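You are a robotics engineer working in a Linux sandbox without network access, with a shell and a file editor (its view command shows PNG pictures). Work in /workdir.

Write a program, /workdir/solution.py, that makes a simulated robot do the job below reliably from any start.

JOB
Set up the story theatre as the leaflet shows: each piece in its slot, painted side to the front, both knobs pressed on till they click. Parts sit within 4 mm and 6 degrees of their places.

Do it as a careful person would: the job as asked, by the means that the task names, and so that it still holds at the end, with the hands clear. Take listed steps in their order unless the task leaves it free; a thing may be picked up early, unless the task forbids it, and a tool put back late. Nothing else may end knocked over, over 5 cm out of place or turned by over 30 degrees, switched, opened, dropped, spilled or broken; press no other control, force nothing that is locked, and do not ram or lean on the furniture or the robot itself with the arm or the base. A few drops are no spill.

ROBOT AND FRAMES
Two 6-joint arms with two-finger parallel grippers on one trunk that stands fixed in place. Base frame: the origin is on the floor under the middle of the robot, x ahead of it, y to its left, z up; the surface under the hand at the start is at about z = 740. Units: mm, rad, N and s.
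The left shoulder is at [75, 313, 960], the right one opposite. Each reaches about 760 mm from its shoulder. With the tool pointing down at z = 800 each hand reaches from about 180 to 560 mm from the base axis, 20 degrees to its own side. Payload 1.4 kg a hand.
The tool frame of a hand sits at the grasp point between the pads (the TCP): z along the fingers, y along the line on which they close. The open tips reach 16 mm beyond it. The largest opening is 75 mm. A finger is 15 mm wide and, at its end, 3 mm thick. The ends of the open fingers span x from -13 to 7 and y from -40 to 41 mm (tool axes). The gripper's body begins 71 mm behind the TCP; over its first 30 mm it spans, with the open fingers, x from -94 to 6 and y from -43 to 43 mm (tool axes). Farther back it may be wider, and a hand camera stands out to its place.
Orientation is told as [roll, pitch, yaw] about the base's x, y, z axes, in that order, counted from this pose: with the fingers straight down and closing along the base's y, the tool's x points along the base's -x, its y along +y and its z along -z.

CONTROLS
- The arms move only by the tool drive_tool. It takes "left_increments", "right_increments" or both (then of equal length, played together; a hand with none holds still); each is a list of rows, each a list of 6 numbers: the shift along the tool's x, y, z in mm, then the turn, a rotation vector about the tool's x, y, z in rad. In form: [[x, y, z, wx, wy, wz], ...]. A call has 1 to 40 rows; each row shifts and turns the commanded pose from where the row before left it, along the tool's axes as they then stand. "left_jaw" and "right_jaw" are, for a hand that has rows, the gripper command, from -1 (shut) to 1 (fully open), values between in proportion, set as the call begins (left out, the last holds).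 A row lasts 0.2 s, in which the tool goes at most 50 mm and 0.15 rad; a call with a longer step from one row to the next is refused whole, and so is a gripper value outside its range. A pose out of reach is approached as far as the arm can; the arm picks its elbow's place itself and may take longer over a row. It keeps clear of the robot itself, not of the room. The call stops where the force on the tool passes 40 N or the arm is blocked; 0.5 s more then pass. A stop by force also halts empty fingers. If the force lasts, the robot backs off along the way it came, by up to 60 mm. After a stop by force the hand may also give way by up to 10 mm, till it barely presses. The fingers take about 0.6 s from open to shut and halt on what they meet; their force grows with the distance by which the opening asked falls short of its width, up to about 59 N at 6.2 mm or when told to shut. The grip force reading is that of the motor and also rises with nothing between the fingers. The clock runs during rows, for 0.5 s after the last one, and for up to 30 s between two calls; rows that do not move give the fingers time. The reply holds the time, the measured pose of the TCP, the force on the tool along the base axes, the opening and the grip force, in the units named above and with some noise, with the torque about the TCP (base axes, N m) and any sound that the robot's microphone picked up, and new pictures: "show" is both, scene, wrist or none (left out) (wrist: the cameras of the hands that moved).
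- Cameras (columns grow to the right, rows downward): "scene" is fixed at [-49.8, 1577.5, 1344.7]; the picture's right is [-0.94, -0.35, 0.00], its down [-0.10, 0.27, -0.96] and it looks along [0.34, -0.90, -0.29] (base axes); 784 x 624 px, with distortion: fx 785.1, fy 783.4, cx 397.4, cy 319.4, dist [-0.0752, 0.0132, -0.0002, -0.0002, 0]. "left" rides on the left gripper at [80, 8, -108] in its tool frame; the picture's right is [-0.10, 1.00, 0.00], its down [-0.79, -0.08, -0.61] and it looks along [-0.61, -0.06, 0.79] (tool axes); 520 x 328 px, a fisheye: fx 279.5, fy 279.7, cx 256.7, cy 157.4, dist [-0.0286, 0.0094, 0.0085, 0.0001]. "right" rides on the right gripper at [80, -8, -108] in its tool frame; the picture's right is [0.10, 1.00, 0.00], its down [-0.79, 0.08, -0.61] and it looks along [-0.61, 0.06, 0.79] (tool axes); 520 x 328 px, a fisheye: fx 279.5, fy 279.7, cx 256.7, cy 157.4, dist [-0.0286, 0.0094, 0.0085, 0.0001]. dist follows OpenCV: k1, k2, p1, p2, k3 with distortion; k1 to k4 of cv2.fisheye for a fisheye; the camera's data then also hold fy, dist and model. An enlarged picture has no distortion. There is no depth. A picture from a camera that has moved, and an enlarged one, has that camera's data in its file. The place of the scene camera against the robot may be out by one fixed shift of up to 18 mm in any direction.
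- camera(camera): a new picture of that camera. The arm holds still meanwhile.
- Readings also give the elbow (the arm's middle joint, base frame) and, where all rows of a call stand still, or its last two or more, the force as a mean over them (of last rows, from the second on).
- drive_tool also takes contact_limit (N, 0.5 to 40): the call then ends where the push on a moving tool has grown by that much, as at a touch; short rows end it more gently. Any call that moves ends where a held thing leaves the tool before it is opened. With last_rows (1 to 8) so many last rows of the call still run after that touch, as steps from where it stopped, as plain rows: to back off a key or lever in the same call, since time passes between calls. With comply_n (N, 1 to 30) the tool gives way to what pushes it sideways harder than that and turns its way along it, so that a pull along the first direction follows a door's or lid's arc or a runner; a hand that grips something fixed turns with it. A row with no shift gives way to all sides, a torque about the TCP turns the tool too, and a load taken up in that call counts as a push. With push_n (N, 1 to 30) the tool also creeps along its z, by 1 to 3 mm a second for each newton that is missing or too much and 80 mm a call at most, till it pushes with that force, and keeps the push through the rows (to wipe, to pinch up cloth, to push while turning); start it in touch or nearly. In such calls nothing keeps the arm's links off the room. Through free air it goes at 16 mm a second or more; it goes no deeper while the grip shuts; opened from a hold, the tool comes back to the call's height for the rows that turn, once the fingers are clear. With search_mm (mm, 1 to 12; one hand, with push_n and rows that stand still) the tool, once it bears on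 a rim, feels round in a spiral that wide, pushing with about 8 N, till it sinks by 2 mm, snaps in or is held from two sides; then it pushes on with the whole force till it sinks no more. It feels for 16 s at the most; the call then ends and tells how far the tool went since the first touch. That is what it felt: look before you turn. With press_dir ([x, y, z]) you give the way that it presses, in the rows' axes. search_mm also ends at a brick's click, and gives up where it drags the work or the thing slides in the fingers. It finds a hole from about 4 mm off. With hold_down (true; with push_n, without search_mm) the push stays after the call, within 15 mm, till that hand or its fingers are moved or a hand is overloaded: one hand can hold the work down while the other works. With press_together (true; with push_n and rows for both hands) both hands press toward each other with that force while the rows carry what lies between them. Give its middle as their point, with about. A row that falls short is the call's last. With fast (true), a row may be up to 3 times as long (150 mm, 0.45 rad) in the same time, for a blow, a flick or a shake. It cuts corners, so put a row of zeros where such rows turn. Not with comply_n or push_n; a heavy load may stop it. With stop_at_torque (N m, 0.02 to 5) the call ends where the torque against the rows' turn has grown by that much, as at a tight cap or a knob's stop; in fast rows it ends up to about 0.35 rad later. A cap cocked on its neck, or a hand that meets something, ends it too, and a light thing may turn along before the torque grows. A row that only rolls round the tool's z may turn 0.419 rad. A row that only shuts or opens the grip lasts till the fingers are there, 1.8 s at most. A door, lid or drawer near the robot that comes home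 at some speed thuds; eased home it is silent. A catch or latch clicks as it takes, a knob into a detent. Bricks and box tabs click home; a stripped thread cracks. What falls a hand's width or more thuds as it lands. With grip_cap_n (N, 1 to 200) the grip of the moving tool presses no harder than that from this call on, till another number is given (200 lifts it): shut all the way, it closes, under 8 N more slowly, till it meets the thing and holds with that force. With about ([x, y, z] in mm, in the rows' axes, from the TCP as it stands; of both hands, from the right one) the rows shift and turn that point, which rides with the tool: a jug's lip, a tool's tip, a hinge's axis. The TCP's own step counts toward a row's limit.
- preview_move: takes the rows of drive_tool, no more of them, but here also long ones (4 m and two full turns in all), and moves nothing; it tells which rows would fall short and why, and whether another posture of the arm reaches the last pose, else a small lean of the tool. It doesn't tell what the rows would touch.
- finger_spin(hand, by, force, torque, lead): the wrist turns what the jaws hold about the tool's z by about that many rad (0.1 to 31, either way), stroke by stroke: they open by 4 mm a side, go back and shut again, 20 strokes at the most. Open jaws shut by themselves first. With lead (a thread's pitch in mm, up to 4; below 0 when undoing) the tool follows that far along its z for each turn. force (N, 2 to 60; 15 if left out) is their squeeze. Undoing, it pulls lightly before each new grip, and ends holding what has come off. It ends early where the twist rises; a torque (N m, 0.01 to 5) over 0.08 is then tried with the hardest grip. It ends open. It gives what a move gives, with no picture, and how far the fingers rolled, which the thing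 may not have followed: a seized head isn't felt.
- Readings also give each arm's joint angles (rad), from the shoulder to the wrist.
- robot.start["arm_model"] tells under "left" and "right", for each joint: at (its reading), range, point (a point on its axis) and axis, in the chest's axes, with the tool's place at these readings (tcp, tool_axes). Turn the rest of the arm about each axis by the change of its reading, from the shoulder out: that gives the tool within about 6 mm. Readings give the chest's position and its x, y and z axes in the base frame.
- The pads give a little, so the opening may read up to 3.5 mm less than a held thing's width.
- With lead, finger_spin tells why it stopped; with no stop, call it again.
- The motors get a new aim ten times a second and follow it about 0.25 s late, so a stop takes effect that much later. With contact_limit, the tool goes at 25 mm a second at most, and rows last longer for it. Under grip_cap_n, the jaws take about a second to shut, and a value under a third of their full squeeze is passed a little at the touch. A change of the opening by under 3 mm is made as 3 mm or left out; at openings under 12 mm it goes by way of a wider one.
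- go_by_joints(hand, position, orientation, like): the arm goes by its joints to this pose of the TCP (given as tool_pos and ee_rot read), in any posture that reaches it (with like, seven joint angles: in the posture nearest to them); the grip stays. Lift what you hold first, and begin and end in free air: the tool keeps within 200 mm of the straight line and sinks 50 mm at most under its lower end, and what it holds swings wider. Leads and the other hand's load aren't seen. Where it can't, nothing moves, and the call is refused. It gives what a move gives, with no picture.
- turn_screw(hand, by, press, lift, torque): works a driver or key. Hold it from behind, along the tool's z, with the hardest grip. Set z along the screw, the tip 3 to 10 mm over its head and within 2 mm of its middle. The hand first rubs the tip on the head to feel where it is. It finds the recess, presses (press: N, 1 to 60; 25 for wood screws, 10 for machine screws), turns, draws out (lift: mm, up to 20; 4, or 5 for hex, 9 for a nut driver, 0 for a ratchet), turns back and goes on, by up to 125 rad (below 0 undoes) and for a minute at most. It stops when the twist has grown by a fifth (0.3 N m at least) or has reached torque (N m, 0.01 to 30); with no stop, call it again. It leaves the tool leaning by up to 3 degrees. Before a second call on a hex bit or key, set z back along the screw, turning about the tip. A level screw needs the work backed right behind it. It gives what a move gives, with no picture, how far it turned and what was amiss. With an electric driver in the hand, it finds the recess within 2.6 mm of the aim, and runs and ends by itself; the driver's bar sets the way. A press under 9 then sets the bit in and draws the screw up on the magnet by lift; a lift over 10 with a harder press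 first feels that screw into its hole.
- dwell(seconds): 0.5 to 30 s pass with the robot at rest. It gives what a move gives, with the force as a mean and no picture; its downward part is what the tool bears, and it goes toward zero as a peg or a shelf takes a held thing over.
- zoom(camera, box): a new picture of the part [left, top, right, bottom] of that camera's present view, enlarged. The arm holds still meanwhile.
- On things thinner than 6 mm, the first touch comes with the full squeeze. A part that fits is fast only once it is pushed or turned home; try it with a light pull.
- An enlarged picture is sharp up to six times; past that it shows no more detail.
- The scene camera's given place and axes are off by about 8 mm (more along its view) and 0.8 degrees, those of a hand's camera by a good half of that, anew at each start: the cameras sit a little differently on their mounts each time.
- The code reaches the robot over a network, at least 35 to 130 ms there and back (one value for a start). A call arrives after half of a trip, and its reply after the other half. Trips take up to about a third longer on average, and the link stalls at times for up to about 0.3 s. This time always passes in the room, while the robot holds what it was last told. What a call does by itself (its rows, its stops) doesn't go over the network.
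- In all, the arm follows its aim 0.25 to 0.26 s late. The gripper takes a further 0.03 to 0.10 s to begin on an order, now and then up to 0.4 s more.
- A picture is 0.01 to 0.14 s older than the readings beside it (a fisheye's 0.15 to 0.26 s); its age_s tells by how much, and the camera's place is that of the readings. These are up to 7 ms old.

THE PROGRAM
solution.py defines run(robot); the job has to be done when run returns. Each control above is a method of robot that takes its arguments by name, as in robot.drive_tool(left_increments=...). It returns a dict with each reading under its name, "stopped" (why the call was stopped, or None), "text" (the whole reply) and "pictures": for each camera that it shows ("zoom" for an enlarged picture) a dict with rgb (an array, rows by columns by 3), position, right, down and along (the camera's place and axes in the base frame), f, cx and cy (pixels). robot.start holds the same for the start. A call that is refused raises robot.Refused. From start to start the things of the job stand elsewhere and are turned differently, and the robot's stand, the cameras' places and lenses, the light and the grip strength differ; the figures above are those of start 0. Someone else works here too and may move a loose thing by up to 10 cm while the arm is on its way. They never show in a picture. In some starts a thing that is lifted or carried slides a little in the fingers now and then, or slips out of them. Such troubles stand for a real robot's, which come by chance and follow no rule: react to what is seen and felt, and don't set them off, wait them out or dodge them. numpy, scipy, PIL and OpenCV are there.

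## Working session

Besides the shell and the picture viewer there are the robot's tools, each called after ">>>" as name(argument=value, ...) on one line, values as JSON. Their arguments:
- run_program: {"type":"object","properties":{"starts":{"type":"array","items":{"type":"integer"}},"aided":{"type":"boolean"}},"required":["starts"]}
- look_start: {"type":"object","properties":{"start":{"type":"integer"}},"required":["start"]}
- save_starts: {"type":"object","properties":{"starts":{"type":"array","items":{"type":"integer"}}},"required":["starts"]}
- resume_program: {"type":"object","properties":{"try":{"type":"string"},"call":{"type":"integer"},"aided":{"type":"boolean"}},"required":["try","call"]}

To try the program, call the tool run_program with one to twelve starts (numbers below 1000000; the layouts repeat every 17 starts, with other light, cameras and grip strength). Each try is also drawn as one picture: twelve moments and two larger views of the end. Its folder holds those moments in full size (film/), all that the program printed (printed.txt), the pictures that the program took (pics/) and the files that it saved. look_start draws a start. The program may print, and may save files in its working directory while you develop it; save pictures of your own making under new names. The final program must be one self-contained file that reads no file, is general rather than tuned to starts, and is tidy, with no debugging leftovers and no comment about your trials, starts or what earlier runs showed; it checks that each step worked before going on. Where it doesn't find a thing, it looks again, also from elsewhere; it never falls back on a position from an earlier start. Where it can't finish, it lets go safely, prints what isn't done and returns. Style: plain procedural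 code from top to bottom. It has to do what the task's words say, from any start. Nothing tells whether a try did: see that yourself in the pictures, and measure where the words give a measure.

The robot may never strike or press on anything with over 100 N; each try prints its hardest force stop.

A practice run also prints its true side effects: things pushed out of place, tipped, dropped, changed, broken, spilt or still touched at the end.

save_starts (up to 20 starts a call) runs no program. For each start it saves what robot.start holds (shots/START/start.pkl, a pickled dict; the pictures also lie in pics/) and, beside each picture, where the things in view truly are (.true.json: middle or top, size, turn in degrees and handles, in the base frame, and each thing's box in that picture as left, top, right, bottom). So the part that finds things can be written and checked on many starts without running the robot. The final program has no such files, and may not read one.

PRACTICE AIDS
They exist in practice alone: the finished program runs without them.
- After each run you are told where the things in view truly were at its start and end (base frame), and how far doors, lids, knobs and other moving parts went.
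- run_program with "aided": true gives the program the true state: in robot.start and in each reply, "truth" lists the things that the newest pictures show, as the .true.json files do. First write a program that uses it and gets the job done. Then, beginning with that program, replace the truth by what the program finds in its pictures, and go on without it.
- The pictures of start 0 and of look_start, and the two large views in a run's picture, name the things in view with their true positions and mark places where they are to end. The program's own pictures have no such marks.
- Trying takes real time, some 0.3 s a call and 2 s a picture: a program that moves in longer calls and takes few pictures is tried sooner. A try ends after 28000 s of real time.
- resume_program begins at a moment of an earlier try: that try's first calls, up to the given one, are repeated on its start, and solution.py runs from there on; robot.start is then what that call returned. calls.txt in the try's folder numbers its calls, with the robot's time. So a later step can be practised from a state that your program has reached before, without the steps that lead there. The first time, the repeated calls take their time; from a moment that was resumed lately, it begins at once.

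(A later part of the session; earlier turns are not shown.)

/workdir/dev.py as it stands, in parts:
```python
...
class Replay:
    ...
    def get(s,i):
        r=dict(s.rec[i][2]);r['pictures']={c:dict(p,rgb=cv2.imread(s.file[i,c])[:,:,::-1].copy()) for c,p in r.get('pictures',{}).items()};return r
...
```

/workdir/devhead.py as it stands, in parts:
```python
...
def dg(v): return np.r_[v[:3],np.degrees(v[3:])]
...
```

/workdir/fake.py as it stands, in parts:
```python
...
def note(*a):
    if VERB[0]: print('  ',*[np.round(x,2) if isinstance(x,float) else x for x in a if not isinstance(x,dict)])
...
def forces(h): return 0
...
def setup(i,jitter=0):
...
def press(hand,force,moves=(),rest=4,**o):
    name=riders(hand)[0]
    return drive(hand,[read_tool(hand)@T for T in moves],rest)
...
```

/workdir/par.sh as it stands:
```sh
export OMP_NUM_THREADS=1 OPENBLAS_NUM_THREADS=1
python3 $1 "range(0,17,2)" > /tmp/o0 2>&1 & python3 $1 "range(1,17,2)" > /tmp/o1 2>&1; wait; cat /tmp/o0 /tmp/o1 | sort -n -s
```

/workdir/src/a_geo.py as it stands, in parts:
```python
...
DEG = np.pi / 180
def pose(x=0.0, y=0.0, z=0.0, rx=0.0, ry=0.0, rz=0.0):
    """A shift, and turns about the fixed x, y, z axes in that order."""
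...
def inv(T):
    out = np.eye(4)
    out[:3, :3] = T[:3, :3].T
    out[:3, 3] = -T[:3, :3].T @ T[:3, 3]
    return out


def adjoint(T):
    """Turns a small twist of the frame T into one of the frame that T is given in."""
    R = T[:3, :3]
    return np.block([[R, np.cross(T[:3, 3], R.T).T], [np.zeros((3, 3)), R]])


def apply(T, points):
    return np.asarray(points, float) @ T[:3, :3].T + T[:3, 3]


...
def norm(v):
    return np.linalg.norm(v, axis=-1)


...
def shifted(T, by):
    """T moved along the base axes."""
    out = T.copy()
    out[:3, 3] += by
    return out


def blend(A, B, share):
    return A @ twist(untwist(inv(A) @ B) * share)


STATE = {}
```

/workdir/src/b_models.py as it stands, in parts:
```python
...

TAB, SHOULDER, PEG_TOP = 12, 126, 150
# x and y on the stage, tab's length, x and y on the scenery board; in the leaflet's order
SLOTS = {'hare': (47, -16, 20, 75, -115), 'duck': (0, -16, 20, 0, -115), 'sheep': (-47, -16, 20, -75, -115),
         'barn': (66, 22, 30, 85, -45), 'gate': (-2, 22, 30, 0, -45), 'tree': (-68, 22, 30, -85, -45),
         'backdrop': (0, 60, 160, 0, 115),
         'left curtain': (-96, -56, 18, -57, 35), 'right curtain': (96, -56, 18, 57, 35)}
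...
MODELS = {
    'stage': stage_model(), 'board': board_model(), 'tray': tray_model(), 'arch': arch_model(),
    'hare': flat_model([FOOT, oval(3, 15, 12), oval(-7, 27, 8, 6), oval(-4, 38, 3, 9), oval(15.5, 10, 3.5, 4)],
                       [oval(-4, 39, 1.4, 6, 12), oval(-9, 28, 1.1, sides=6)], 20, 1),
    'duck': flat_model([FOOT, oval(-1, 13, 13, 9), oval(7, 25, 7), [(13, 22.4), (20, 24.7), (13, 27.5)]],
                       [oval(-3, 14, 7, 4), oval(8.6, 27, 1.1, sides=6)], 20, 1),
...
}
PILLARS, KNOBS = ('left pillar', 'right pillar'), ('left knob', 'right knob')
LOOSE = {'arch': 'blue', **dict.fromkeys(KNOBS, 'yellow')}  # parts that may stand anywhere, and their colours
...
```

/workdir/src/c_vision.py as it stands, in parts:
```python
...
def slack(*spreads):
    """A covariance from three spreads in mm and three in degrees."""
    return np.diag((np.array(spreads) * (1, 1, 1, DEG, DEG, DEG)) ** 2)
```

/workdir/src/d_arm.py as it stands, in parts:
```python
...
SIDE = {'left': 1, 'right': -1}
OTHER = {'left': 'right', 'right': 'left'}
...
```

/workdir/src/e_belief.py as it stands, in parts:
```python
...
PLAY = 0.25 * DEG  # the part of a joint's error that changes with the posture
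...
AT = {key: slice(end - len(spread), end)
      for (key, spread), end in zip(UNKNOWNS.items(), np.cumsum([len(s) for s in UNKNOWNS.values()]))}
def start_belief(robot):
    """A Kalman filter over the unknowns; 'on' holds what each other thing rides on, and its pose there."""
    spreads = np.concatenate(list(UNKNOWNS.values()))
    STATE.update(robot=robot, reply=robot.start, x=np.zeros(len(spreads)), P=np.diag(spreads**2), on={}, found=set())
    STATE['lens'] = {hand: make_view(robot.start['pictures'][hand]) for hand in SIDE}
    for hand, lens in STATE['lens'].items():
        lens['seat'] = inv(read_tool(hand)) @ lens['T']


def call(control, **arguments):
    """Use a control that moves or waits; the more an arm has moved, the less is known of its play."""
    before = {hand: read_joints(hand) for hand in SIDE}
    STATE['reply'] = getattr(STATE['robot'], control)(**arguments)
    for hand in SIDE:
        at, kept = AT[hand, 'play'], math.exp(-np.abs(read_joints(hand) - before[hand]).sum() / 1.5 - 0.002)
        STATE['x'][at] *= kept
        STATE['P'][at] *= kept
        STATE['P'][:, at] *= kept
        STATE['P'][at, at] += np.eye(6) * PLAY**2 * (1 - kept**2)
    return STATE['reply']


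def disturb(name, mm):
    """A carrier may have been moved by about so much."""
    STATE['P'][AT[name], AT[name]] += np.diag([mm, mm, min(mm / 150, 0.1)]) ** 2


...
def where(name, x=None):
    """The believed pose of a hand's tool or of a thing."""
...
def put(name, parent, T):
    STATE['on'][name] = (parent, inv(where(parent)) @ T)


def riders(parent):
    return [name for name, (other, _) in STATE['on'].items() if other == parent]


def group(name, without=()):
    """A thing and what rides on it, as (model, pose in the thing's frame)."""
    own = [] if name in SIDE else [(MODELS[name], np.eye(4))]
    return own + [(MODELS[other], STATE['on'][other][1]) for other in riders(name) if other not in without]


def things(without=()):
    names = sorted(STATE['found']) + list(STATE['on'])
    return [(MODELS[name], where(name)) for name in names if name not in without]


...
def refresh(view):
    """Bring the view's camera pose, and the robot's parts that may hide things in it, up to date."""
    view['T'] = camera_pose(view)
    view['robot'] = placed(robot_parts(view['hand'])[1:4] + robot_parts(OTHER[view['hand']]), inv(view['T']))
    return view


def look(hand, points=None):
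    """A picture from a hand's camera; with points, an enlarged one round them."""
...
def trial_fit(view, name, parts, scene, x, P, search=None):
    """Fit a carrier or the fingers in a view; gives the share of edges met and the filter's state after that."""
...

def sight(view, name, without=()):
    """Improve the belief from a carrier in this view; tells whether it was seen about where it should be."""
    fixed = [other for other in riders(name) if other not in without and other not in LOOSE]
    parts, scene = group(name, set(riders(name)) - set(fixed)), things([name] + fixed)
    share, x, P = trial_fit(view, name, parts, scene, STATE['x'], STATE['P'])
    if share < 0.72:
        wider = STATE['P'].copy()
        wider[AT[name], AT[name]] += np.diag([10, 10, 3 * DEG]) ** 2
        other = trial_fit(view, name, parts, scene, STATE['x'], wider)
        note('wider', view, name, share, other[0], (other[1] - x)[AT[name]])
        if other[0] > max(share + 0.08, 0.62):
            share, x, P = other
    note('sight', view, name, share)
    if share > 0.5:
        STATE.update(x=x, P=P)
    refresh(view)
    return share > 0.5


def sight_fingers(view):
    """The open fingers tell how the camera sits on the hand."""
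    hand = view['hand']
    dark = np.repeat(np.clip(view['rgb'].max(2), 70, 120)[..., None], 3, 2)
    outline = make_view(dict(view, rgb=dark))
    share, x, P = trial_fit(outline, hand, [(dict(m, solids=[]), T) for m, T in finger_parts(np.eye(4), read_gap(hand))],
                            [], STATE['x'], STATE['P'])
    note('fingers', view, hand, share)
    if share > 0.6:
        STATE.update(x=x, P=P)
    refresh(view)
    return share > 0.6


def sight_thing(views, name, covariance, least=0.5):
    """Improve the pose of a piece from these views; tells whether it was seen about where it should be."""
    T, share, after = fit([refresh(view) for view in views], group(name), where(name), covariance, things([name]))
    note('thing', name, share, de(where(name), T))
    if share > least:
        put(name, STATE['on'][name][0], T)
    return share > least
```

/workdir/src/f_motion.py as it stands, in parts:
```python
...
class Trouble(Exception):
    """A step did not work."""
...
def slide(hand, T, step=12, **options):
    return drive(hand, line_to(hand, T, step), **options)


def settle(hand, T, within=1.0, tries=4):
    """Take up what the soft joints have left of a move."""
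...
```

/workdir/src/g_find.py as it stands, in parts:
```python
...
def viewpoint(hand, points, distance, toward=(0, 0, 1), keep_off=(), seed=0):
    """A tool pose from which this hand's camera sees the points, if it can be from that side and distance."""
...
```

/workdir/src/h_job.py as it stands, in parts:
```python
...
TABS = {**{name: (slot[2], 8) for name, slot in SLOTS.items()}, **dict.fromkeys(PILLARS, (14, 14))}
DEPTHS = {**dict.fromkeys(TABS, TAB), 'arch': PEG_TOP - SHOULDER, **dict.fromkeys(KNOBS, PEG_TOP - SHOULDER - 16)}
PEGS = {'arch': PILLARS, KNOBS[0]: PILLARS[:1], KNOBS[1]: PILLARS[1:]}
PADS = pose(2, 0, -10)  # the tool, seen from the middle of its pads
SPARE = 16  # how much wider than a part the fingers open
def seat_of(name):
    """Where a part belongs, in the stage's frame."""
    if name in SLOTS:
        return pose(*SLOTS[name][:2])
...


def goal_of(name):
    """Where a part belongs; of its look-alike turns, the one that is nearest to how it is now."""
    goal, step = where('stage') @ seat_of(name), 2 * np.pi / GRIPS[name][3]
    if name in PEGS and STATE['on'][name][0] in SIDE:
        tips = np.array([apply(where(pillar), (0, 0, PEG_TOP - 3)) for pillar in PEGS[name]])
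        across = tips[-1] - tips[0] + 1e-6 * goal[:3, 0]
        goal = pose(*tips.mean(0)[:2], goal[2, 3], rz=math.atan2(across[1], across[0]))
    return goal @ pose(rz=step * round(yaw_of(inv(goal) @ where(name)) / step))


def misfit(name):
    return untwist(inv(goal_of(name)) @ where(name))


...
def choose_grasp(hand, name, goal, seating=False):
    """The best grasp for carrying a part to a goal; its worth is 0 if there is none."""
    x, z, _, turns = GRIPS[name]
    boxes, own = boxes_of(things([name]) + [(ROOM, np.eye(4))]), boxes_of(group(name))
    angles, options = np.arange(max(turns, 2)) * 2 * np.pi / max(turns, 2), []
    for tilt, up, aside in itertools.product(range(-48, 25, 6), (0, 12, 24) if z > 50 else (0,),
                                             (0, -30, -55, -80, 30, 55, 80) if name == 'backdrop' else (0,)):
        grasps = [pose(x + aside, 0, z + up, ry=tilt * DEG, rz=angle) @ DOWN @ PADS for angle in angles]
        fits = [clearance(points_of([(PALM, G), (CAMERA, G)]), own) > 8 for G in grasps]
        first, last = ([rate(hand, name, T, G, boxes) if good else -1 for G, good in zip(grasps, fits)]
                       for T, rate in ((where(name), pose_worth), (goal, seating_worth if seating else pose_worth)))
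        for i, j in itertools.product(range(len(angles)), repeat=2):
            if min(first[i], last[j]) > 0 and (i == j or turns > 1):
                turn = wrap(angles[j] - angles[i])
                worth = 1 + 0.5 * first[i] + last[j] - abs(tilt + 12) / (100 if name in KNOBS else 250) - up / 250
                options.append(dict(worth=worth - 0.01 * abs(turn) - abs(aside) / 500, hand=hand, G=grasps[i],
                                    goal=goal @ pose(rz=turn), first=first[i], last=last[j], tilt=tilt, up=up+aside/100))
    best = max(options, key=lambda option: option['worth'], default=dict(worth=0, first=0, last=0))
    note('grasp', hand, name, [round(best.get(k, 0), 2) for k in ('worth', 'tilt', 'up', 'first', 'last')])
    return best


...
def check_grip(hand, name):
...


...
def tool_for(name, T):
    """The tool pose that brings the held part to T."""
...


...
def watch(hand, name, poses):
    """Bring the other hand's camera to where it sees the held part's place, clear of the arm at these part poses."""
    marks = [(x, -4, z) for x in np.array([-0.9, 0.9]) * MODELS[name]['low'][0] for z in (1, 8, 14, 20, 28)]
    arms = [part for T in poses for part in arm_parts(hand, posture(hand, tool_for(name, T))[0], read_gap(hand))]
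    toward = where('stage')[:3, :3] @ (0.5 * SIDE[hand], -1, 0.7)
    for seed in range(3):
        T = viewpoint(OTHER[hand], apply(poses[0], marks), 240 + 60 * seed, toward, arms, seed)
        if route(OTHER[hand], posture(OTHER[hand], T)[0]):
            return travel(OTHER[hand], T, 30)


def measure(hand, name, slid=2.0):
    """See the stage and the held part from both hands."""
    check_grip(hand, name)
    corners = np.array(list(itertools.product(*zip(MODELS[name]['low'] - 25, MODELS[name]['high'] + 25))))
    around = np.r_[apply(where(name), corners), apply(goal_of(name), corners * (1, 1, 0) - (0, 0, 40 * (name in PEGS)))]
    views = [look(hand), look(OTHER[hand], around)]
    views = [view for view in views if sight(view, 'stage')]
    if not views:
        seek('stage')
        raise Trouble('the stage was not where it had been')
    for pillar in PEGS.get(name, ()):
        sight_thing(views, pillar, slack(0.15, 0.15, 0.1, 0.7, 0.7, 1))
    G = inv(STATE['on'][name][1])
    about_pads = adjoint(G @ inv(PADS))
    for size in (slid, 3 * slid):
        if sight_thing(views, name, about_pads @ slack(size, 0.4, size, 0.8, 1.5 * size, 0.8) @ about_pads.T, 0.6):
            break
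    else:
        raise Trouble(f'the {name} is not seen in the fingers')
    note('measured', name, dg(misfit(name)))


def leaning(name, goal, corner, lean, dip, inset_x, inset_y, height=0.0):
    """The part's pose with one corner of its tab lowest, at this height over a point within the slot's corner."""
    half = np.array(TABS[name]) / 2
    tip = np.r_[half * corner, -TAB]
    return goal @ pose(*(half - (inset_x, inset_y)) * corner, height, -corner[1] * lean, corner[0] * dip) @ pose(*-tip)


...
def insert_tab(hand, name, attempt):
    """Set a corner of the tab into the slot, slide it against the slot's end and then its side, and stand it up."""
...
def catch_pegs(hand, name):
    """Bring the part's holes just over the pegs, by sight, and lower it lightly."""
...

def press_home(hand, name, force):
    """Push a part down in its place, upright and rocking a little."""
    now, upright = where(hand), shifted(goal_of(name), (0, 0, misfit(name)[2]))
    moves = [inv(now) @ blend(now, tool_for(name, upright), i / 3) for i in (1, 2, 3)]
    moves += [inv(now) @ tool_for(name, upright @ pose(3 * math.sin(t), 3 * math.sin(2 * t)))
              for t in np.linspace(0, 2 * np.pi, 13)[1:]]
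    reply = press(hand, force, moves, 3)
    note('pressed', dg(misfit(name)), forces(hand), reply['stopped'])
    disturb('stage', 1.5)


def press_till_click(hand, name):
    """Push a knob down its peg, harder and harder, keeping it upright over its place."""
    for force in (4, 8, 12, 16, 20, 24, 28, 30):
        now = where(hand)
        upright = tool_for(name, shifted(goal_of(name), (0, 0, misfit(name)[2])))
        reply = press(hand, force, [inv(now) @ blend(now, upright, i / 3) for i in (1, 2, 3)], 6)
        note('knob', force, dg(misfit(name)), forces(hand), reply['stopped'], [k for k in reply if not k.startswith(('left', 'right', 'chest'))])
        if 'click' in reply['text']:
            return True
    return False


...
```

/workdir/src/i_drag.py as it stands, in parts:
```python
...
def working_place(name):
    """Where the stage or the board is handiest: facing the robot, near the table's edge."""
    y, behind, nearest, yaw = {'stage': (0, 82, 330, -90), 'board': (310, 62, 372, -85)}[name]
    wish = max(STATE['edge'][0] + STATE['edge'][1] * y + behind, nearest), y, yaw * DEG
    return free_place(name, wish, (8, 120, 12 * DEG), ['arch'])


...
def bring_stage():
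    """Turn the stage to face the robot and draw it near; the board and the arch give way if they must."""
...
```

View /workdir/v/a.png

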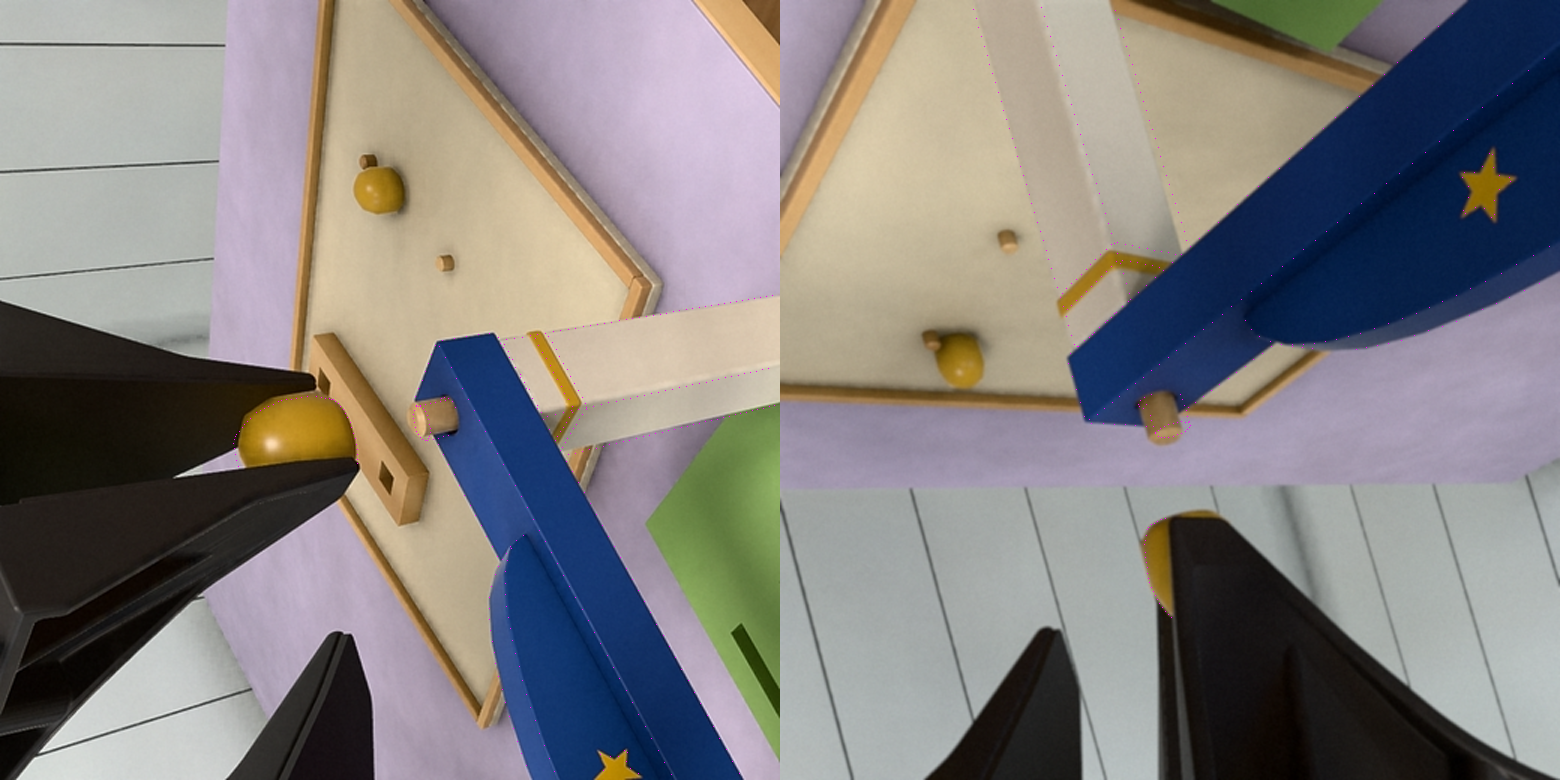

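```bash
cd /workdir
python - <<'EOF'
s=open('src/b_models.py').read()
s=s.replace("12, 126, 150","12, 125, 150")
open('src/b_models.py','w').write(s)

s=open('src/e_belief.py').read()
a=s.index('def sight(view'); b=s.index('def sight_fingers')
s=s[:a]+'''def sight(view, name, without=(), above=-100):
    """Improve the belief from a carrier's edges above this height; tells whether it was seen about where it should be."""
    fixed = [other for other in riders(name) if other not in without and (name == 'stage' or other not in LOOSE)]
    parts = [(dict(model, edges=model['edges'][model['edges'][:, 2] + T[2, 3] > above]), T)
             for model, T in group(name, set(riders(name)) - set(fixed))]
    scene = things([name] + fixed)
    share, x, P = trial_fit(view, name, parts, scene, STATE['x'], STATE['P'])
    for at, spread in ((AT[view['hand'], 'play'], [3 * PLAY] * 6), (AT[name], [10, 10, 3 * DEG])):
        if 0 < share < 0.72:
            wider = STATE['P'].copy()
            wider[at, at] += np.diag(spread) ** 2
            other = trial_fit(view, name, parts, scene, STATE['x'], wider)
            note('wider', view, name, len(spread), share, other[0], (other[1] - x)[AT[name]])
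            if other[0] > max(share + 0.08, 0.62):
                share, x, P = other
    note('sight', view, name, share)
    if share > 0.5:
        STATE.update(x=x, P=P)
    refresh(view)
    return share > 0.5


'''+s[b:]
s=s.replace("on={}, found=set())","on={}, found=set(), heard='')")
s=s.replace("""    STATE['reply'] = getattr(STATE['robot'], control)(**arguments)
""","""    STATE['reply'] = getattr(STATE['robot'], control)(**arguments)
    STATE['heard'] += str(STATE['reply'].get('heard', ''))
""")
open('src/e_belief.py','w').write(s)

s=open('src/h_job.py').read()
s=s.replace('''PEGS = {'arch': PILLARS, KNOBS[0]: PILLARS[:1], KNOBS[1]: PILLARS[1:]}
''','')
s=s.replace('''    if name in PEGS and STATE['on'][name][0] in SIDE:
        tips = np.array([apply(where(pillar), (0, 0, PEG_TOP - 3)) for pillar in PEGS[name]])
        across = tips[-1] - tips[0] + 1e-6 * goal[:3, 0]
        goal = pose(*tips.mean(0)[:2], goal[2, 3], rz=math.atan2(across[1], across[0]))
''','''    if name == 'arch':
        left, right = (apply(where(pillar), (0, 0, PEG_TOP - 3))[:2] for pillar in PILLARS)
        goal = pose(*(left + right) / 2, goal[2, 3], rz=math.atan2(*(right - left)[::-1]))
''')
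s=s.replace("T = viewpoint(OTHER[hand], apply(poses[0], marks),","T = viewpoint(OTHER[hand], np.r_[apply(poses[0], marks), apply(poses[1], marks)],")
a=s.index('def measure'); b=s.index('def leaning')
s=s[:a]+'''def measure(hand, name):
    """See the held part and what it goes onto from both hands. A knob goes by the arch, which may sway."""
    check_grip(hand, name)
    corners = np.array(list(itertools.product(*zip(MODELS[name]['low'] - 25, MODELS[name]['high'] + 25))))
    below = corners * (1, 1, 0) - (0, 0, 40 * (name not in TABS))
    views = [look(hand), look(OTHER[hand], np.r_[apply(where(name), corners), apply(goal_of(name), below)])]
    views = [view for view in views if sight(view, 'stage', above=SHOULDER - 15 if name in KNOBS else -100)]
    if not views:
        raise Trouble('the stage is not where it had been', 'stage')
    for pillar in PILLARS if name == 'arch' else ():
        sight_thing(views, pillar, slack(0.15, 0.15, 0.1, 0.7, 0.7, 1))
    about_pads = adjoint(inv(STATE['on'][name][1]) @ inv(PADS))
    turns, least = (0.1, 0.45) if name in KNOBS else (1, 0.6)
    if not any(sight_thing(views, name, about_pads @ slack(size, 0.4, size, 0.8 * turns, 1.5 * size * turns, 0.8 * turns) @
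                           about_pads.T, least) for size in (2, 6)):
        raise Trouble(f'the {name} is not seen in the fingers')
    note('measured', name, dg(misfit(name)))


'''+s[b:]
a=s.index('def press_till_click')
s=s[:a]+'''def clicked():
    return 'snap' in STATE['heard'] or 'click' in STATE['heard']


def press_till_click(hand, name):
    """Push a knob down its peg, harder and harder, keeping it upright over its place."""
    for force in (6, 10, 14, 18, 22, 26, 29):
        if clicked() or norm(misfit(name)[:2]) > 5:
            break
        now, upright = where(hand), tool_for(name, shifted(goal_of(name), (0, 0, misfit(name)[2])))
        reply = press(hand, force, [inv(now) @ blend(now, upright, i / 3) for i in (1, 2, 3)], 7)
        note('knob', force, dg(misfit(name)), forces(hand), reply['stopped'])


def fit_part(hand, name):
    STATE['heard'] = ''
    for attempt in range(8):
        off = misfit(name)
        if off[2] > DEPTHS[name] - 3 or norm(off[:2]) > 3:
            if off[2] < DEPTHS[name] + 4:
                slide(hand, shifted(where(hand), (0, 0, DEPTHS[name] + 8 - off[2])), 4)
            if name in TABS:
                insert_tab(hand, name, attempt)
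            else:
                catch_pegs(hand, name)
        if misfit(name)[2] < DEPTHS[name] - 3:
            if name in KNOBS:
                press_till_click(hand, name)
            else:
                press_home(hand, name, 6 + 2 * attempt)
        if name in KNOBS and clicked():
            return
        measure(hand, name)
        if name not in KNOBS and norm(misfit(name)[:3]) < 2:
            return
    raise Trouble(f'the {name} does not go into its place')
'''
s=s.replace('''            break


def press_home''','''            break
    disturb('stage', 1)


def press_home''')
open('src/h_job.py','w').write(s)
s=open('src/i_drag.py').read()
s=s.replace("'stage': (0, 82, 330, -90)","'stage': (0, 88, 330, -90)")
open('src/i_drag.py','w').write(s)
EOF
cat >> fake.py <<'EOF'
def find_loose(view,name): return True
EOF
cat > t8.py <<'EOF'
exec(open('fake.py').read())
for i in eval(sys.argv[1]):
    rb=setup(i);out=[]
    bring_stage();x0=STATE['x'][AT['stage']].copy()
    for n in (*SLOTS,*PILLARS,'arch'): put(n,'stage',where('stage')@seat_of(n))
    for yaw in (0,12,24):
        STATE['x'][AT['stage']]=x0+(122*math.sin(yaw*DEG),0,yaw*DEG)
        g=choose_grasp('right','left knob',where('stage')@seat_of('left knob'),True)
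        out.append((g.get('tilt'),round(g['last'],2)))
    print(i,np.round(x0*(1,1,57.3)),round(STATE['edge'][0]),out,flush=True)
EOF
time sh par.sh t8.py
```

```text
0 [368.  -0. -90.] 280 [(-18, np.float32(0.26)), (-18, np.float32(0.35)), (-18, np.float32(0.38))]
1 [330. -89. -89.] 145 [(-12, np.float32(0.39)), (-12, np.float32(0.39)), (-12, np.float32(0.39))]
2 [330.  38. -90.] 240 [(-18, np.float32(0.13)), (-18, np.float32(0.23)), (-18, np.float32(0.35))]
3 [330.  31. -90.] 142 [(-18, np.float32(0.18)), (-18, np.float32(0.29)), (-18, np.float32(0.38))]
4 [368. -66. -90.] 280 [(-12, np.float64(0.37)), (-12, np.float32(0.39)), (-12, np.float32(0.39))]
5 [337.  -0. -90.] 249 [(-18, np.float32(0.38)), (-18, np.float32(0.38)), (-18, np.float32(0.38))]
6 [330. -25. -90.] 183 [(-18, np.float32(0.38)), (-12, np.float64(0.36)), (-12, np.float64(0.38))]
7 [330.  48. -89.] 215 [(24, np.float64(0.22)), (-18, np.float32(0.16)), (-18, np.float32(0.28))]
8 [382. -34. -89.] 295 [(-18, np.float32(0.38)), (-18, np.float32(0.38)), (-18, np.float32(0.38))]
9 [341.  53. -90.] 253 [(24, np.float64(0.18)), (None, 0), (-18, np.float32(0.2))]
10 [330.  86. -90.] 192 [(None, 0), (None, 0), (None, 0)]
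11 [408. 102. -86.] 320 [(None, 0), (None, 0), (None, 0)]
12 [413. -43. -90.] 325 [(-18, np.float32(0.35)), (-18, np.float32(0.38)), (-18, np.float32(0.38))]
13 [330. -56. -91.] 180 [(-12, np.float32(0.39)), (-12, np.float32(0.39)), (-12, np.float32(0.38))]
14 [330.   8. -90.] 237 [(-18, np.float32(0.35)), (-18, np.float32(0.38)), (-18, np.float32(0.38))]
15 [378.  10. -90.] 290 [(-18, np.float32(0.15)), (-18, np.float32(0.24)), (-18, np.float32(0.33))]
16 [338.  70. -89.] 250 [(None, 0), (None, 0), (24, np.float64(0.17))]
real	0m11.145s
user	0m21.035s
sys	0m0.160s
```

```bash
cd /workdir && python - <<'EOF'
s=open('src/h_job.py').read()
s=s.replace("(0, 12, 24) if z > 50 else (0,),","(0, 12, 24) if z > 50 else (0, 3),")
s=s.replace("abs(tilt + 12) / (100 if name in KNOBS else 250) - up / 250","abs(tilt + 12) / 250 - up / 250")
open('src/h_job.py','w').write(s)
EOF
sed -i "s/(g.get('tilt'),round(g\['last'\],2))/(g.get('tilt'),g.get('up'),round(float(g['first']),2),round(float(g['last']),2))/; s/for yaw in (0,12,24)/for yaw in (0,12)/" t8.py; time sh par.sh t8.py
```

```text
0 [368.  -0. -90.] 280 [(-24, 3.0, 0.41, 0.41), (-24, 3.0, 0.41, 0.41)]
1 [330. -89. -89.] 145 [(-12, 3.0, 0.42, 0.43), (-12, 3.0, 0.42, 0.43)]
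2 [330.  38. -90.] 240 [(-24, 3.0, 0.41, 0.39), (-24, 3.0, 0.41, 0.41)]
3 [330.  31. -90.] 142 [(-24, 3.0, 0.41, 0.41), (-24, 3.0, 0.41, 0.41)]
4 [368. -66. -90.] 280 [(-18, 3.0, 0.41, 0.42), (-12, 3.0, 0.41, 0.4)]
5 [337.  -0. -90.] 249 [(-18, 3.0, 0.42, 0.42), (-18, 3.0, 0.42, 0.42)]
6 [330. -25. -90.] 183 [(-18, 3.0, 0.42, 0.42), (-18, 3.0, 0.42, 0.42)]
7 [330.  48. -89.] 215 [(-30, 3.0, 0.4, 0.4), (-24, 3.0, 0.41, 0.41)]
8 [382. -34. -89.] 295 [(-18, 3.0, 0.42, 0.42), (-18, 3.0, 0.42, 0.42)]
9 [341.  53. -90.] 253 [(-30, 3.0, 0.4, 0.4), (-30, 3.0, 0.4, 0.4)]
10 [330.  86. -90.] 192 [(-36, 3.0, 0.4, 0.4), (-30, 3.0, 0.4, 0.37)]
11 [408. 102. -86.] 320 [(-42, 3.0, 0.39, 0.39), (-42, 3.0, 0.39, 0.39)]
12 [413. -43. -90.] 325 [(-24, 3.0, 0.41, 0.41), (-18, 3.0, 0.42, 0.42)]
13 [330. -56. -91.] 180 [(-12, 3.0, 0.43, 0.41), (-12, 3.0, 0.43, 0.41)]
14 [330.   8. -90.] 237 [(-24, 3.0, 0.41, 0.41), (-18, 3.0, 0.42, 0.42)]
15 [378.  10. -90.] 290 [(-24, 3.0, 0.41, 0.41), (-24, 3.0, 0.41, 0.41)]
16 [338.  70. -89.] 250 [(-30, 3.0, 0.4, 0.37), (-30, 3.0, 0.4, 0.4)]
real	0m12.192s
user	0m23.061s
sys	0m0.098s
```

```bash
cd /workdir && python - <<'EOF'
import glob,re
for f in sorted(glob.glob('runs/01[5-9]*/log.txt')):
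    L=open(f).read().split('\n');lift=False;out=[];n=0
    for l in L:
        if ' lifted ' in l: lift=True;n+=1
        m=re.match(r'\[(\d+)\] thing (.*?) ([\d.]+) \[(.*)\]',l)
        if m: last=m
        if lift and 'measured' in l:
            v=[float(x) for x in last.group(4).split()];lift=False
            out.append(f"{''.join(w[:2] for w in last.group(2).split())}({v[0]:.0f},{v[2]:.0f},{v[4]:.0f})")
    print(f[5:-8],n,' '.join(out))
EOF
grep -c "" runs/019_start20/log.txt; grep "TROUBLE\|measured\|true\|placed" runs/019_start8/log.txt runs/019_start20/log.txt runs/019_start1/log.txt runs/019_start12/log.txt | grep -v knob | cut -c10-130
```

```text
015_start1 0 
015_start11 0 
015_start12 9 ha(1,0,0) du(-1,-1,0) sh(-0,0,0) ba(0,1,-0) ga(1,-0,-0) tr(0,-1,0) ba(-2,-1,0) lecu(-2,0,0) ricu(-2,0,-0)
015_start27 7 ha(1,0,-1) du(-1,0,3) sh(0,0,3) ba(-0,-1,0) ga(-0,-0,0) tr(0,1,0) ba(-0,-0,0)
015_start37 0 
015_start8 0 
016_start7 1 
017_start12 0 
018_start1 3 lepi(1,-0,-1) ripi(0,0,0) ar(1,-7,0)
018_start12 2 lepi(-0,-0,0) ripi(0,-0,0)
018_start8 4 lepi(-1,-2,1) ripi(-1,1,0) ar(-1,1,-0)
019_start1 4 lepi(0,-0,-0) ripi(1,1,-1) ar(1,-2,0) rikn(-0,1,2)
019_start12 4 lepi(-0,1,0) ripi(-0,0,0) ar(1,0,0) rikn(1,1,0)
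019_start20 4 lepi(-1,-3,-0) ripi(0,-3,-0) ar(-0,0,-0) rikn(-2,2,-3)
019_start8 5 lepi(-1,-0,0) ripi(1,1,-0) ar(0,1,0) rikn(1,2,7)
430
start8/log.txt:[68] measured left pillar [ 5.09 -3.83 26.59 -0.75 -0.97 -0.68]
start8/log.txt:[84] measured left pillar [ 0.64 -2.37  8.53 17.5   2.95  2.15]
start8/log.txt:[84]   true [-0.15  1.87 -5.33]
start8/log.txt:[90] measured left pillar [ 0.51  0.17 -0.55 -0.99 -0.38 -1.14]
start8/log.txt:[94] placed left pillar [ 0.48  0.55 -1.02 -0.03  0.17 -1.01]
start8/log.txt:[112] TROUBLE the right pillar is not seen in the fingers
start8/log.txt:[116] measured right pillar [-0.62  2.83 31.49  0.75 -0.42 -0.25]
start8/log.txt:[133] measured right pillar [  0.83   2.41   6.73 -12.61   2.24  -1.41]
start8/log.txt:[133]   true [-0.47  0.58 -6.75]
start8/log.txt:[139] measured right pillar [ 0.49  0.76 -1.31  0.21  0.02 -1.04]
start8/log.txt:[142] placed right pillar [ 0.4   0.97 -1.7  -0.2  -0.15 -0.86]
start8/log.txt:[159] measured arch [-4.38 -2.38 42.53 -0.66  0.72 -0.31]
start8/log.txt:[162] measured arch [-2.31  0.8  30.63  0.05  0.38 -0.07]
start8/log.txt:[169] measured arch [-0.52 -0.17 -0.53 -0.33 -0.1  -0.02]
start8/log.txt:[172] placed arch [ 0.93 -0.05 -0.77 -0.42 -0.07  0.02]
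start8/log.txt:[326]    TEXT stopped in row 1 (left hand): the arm was blocked (hand on the other arm); the commanded pos
start8/log.txt:[327]  peck [-7.07 -0.81 15.47  0.29  7.26  0.72] [-0.9 -1.   0.8] stopped in row 1 (left hand): the arm w
start20/log.txt:[47] measured left pillar [ 0.53  3.21 26.81  0.95 -0.2   0.76]
start20/log.txt:[67] measured left pillar [  0.24   2.29   8.64 -13.89   5.83   0.73]
start20/log.txt:[67]   true [ 1.16  0.79 -5.33]
start20/log.txt:[73] measured left pillar [-0.22  1.03 -0.67  0.19 -0.79 -0.74]
start20/log.txt:[76] placed left pillar [-0.63  0.77 -1.23  0.12 -0.05 -0.63]
start20/log.txt:[91] measured right pillar [ 1.95  0.23 26.14  0.   -0.83 -1.32]
start20/log.txt:[108] measured right pillar [  1.34   2.62   6.9  -13.07   4.43  -0.87]
start20/log.txt:[108]   true [-0.42  0.44 -6.87]
start20/log.txt:[114] measured right pillar [ 0.5   0.82 -1.47  0.    0.07  0.08]
start20/log.txt:[117] placed right pillar [ 0.4   1.05 -1.71 -0.28 -0.2   0.33]
start20/log.txt:[132] measured arch [ 6.99 -0.67 42.94  1.12 -0.61 -0.31]
start20/log.txt:[135] measured arch [-0.47 -1.05 27.18 -0.28 -0.65  0.25]
start20/log.txt:[144] measured arch [ 0.38  0.54 -0.37  0.31 -0.05 -0.05]
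start20/log.txt:[147] placed arch [-1.45  0.33 -0.77  0.52 -0.22  0.29]
start1/log.txt:[52] measured left pillar [ 6.88  1.45 26.65  0.36 -1.34 -0.79]
start1/log.txt:[69] measured left pillar [  0.69   2.21   7.96 -12.3    4.63  -0.6 ]
start1/log.txt:[69]   true [ 0.3   0.63 -5.77]
start1/log.txt:[75] measured left pillar [-0.05  0.34 -0.5  -0.22 -0.21 -0.63]
start1/log.txt:[78] placed left pillar [-0.3   0.57 -0.85 -0.36  0.16 -0.51]
start1/log.txt:[93] measured right pillar [ 3.03  2.1  29.86  0.11 -0.8  -0.99]
start1/log.txt:[109] measured right pillar [  0.82   2.73   6.69 -13.09   1.47  -1.26]
start1/log.txt:[109]   true [-0.61  0.34 -6.74]
start1/log.txt:[115] measured right pillar [ 0.32  0.75 -1.32  0.12 -0.03 -0.41]
start1/log.txt:[118] placed right pillar [ 0.4   0.92 -1.65 -0.19 -0.18 -0.05]
start1/log.txt:[135] measured arch [ 3.64  0.62 42.22  0.49 -0.12 -0.52]
start1/log.txt:[138] measured arch [ 0.98 -2.46 29.11 -0.47 -0.65  0.3 ]
start1/log.txt:[147] measured arch [-0.99 -0.99 24.11 -0.16  0.04  0.15]
start1/log.txt:[151] measured arch [-1.38 -1.01 29.23 -0.17  0.07  0.18]
start1/log.txt:[160] measured arch [ 1.42  0.83 -0.75 -0.02  0.12 -0.25]
start1/log.txt:[163] placed arch [ 0.83  0.99 -0.54 -0.06  0.32 -0.25]
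start1/log.txt:[248] TROUBLE the stage was not where it had been
start12/log.txt:[53] measured left pillar [ 1.68 -5.14 25.79 -0.29 -0.25  0.31]
start12/log.txt:[69] measured left pillar [ 0.59 -2.32  8.9  16.04  3.55  2.5 ]
start12/log.txt:[69]   true [-0.    1.62 -4.93]
start12/log.txt:[75] measured left pillar [ 0.56  0.76 -0.64  0.5  -0.33 -0.96]
start12/log.txt:[79] placed left pillar [ 0.34  0.68 -0.92 -0.31  0.2  -0.89]
start12/log.txt:[91] measured right pillar [-2.87  0.01 29.88  0.2   0.21  0.72]
start12/log.txt:[109] measured right pillar [  0.49   1.7    7.17 -12.65   2.26  -0.23]
start12/log.txt:[109]   true [-0.01  1.16 -6.33]
start12/log.txt:[115] measured right pillar [ 0.61  0.02 -0.8  -0.3  -0.38 -0.43]
start12/log.txt:[118] placed right pillar [ 0.25  0.29 -1.8  -0.77 -0.28 -0.51]
start12/log.txt:[132] measured arch [-0.95  2.07 42.57  0.15  0.95 -0.07]
start12/log.txt:[135] measured arch [-0.16 -0.86 30.44 -0.01  0.23  0.09]
start12/log.txt:[142] measured arch [-0.4  -0.43 -0.62 -0.14 -0.01 -0.05]
start12/log.txt:[145] placed arch [ 0.48 -0.04 -0.93  0.02 -0.23  0.09]
start12/log.txt:[184] TROUBLE the stage was not where it had been
start12/log.txt:[314] TROUBLE the stage was not where it had been
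start12/log.txt:[342] TROUBLE the stage was not where it had been
```

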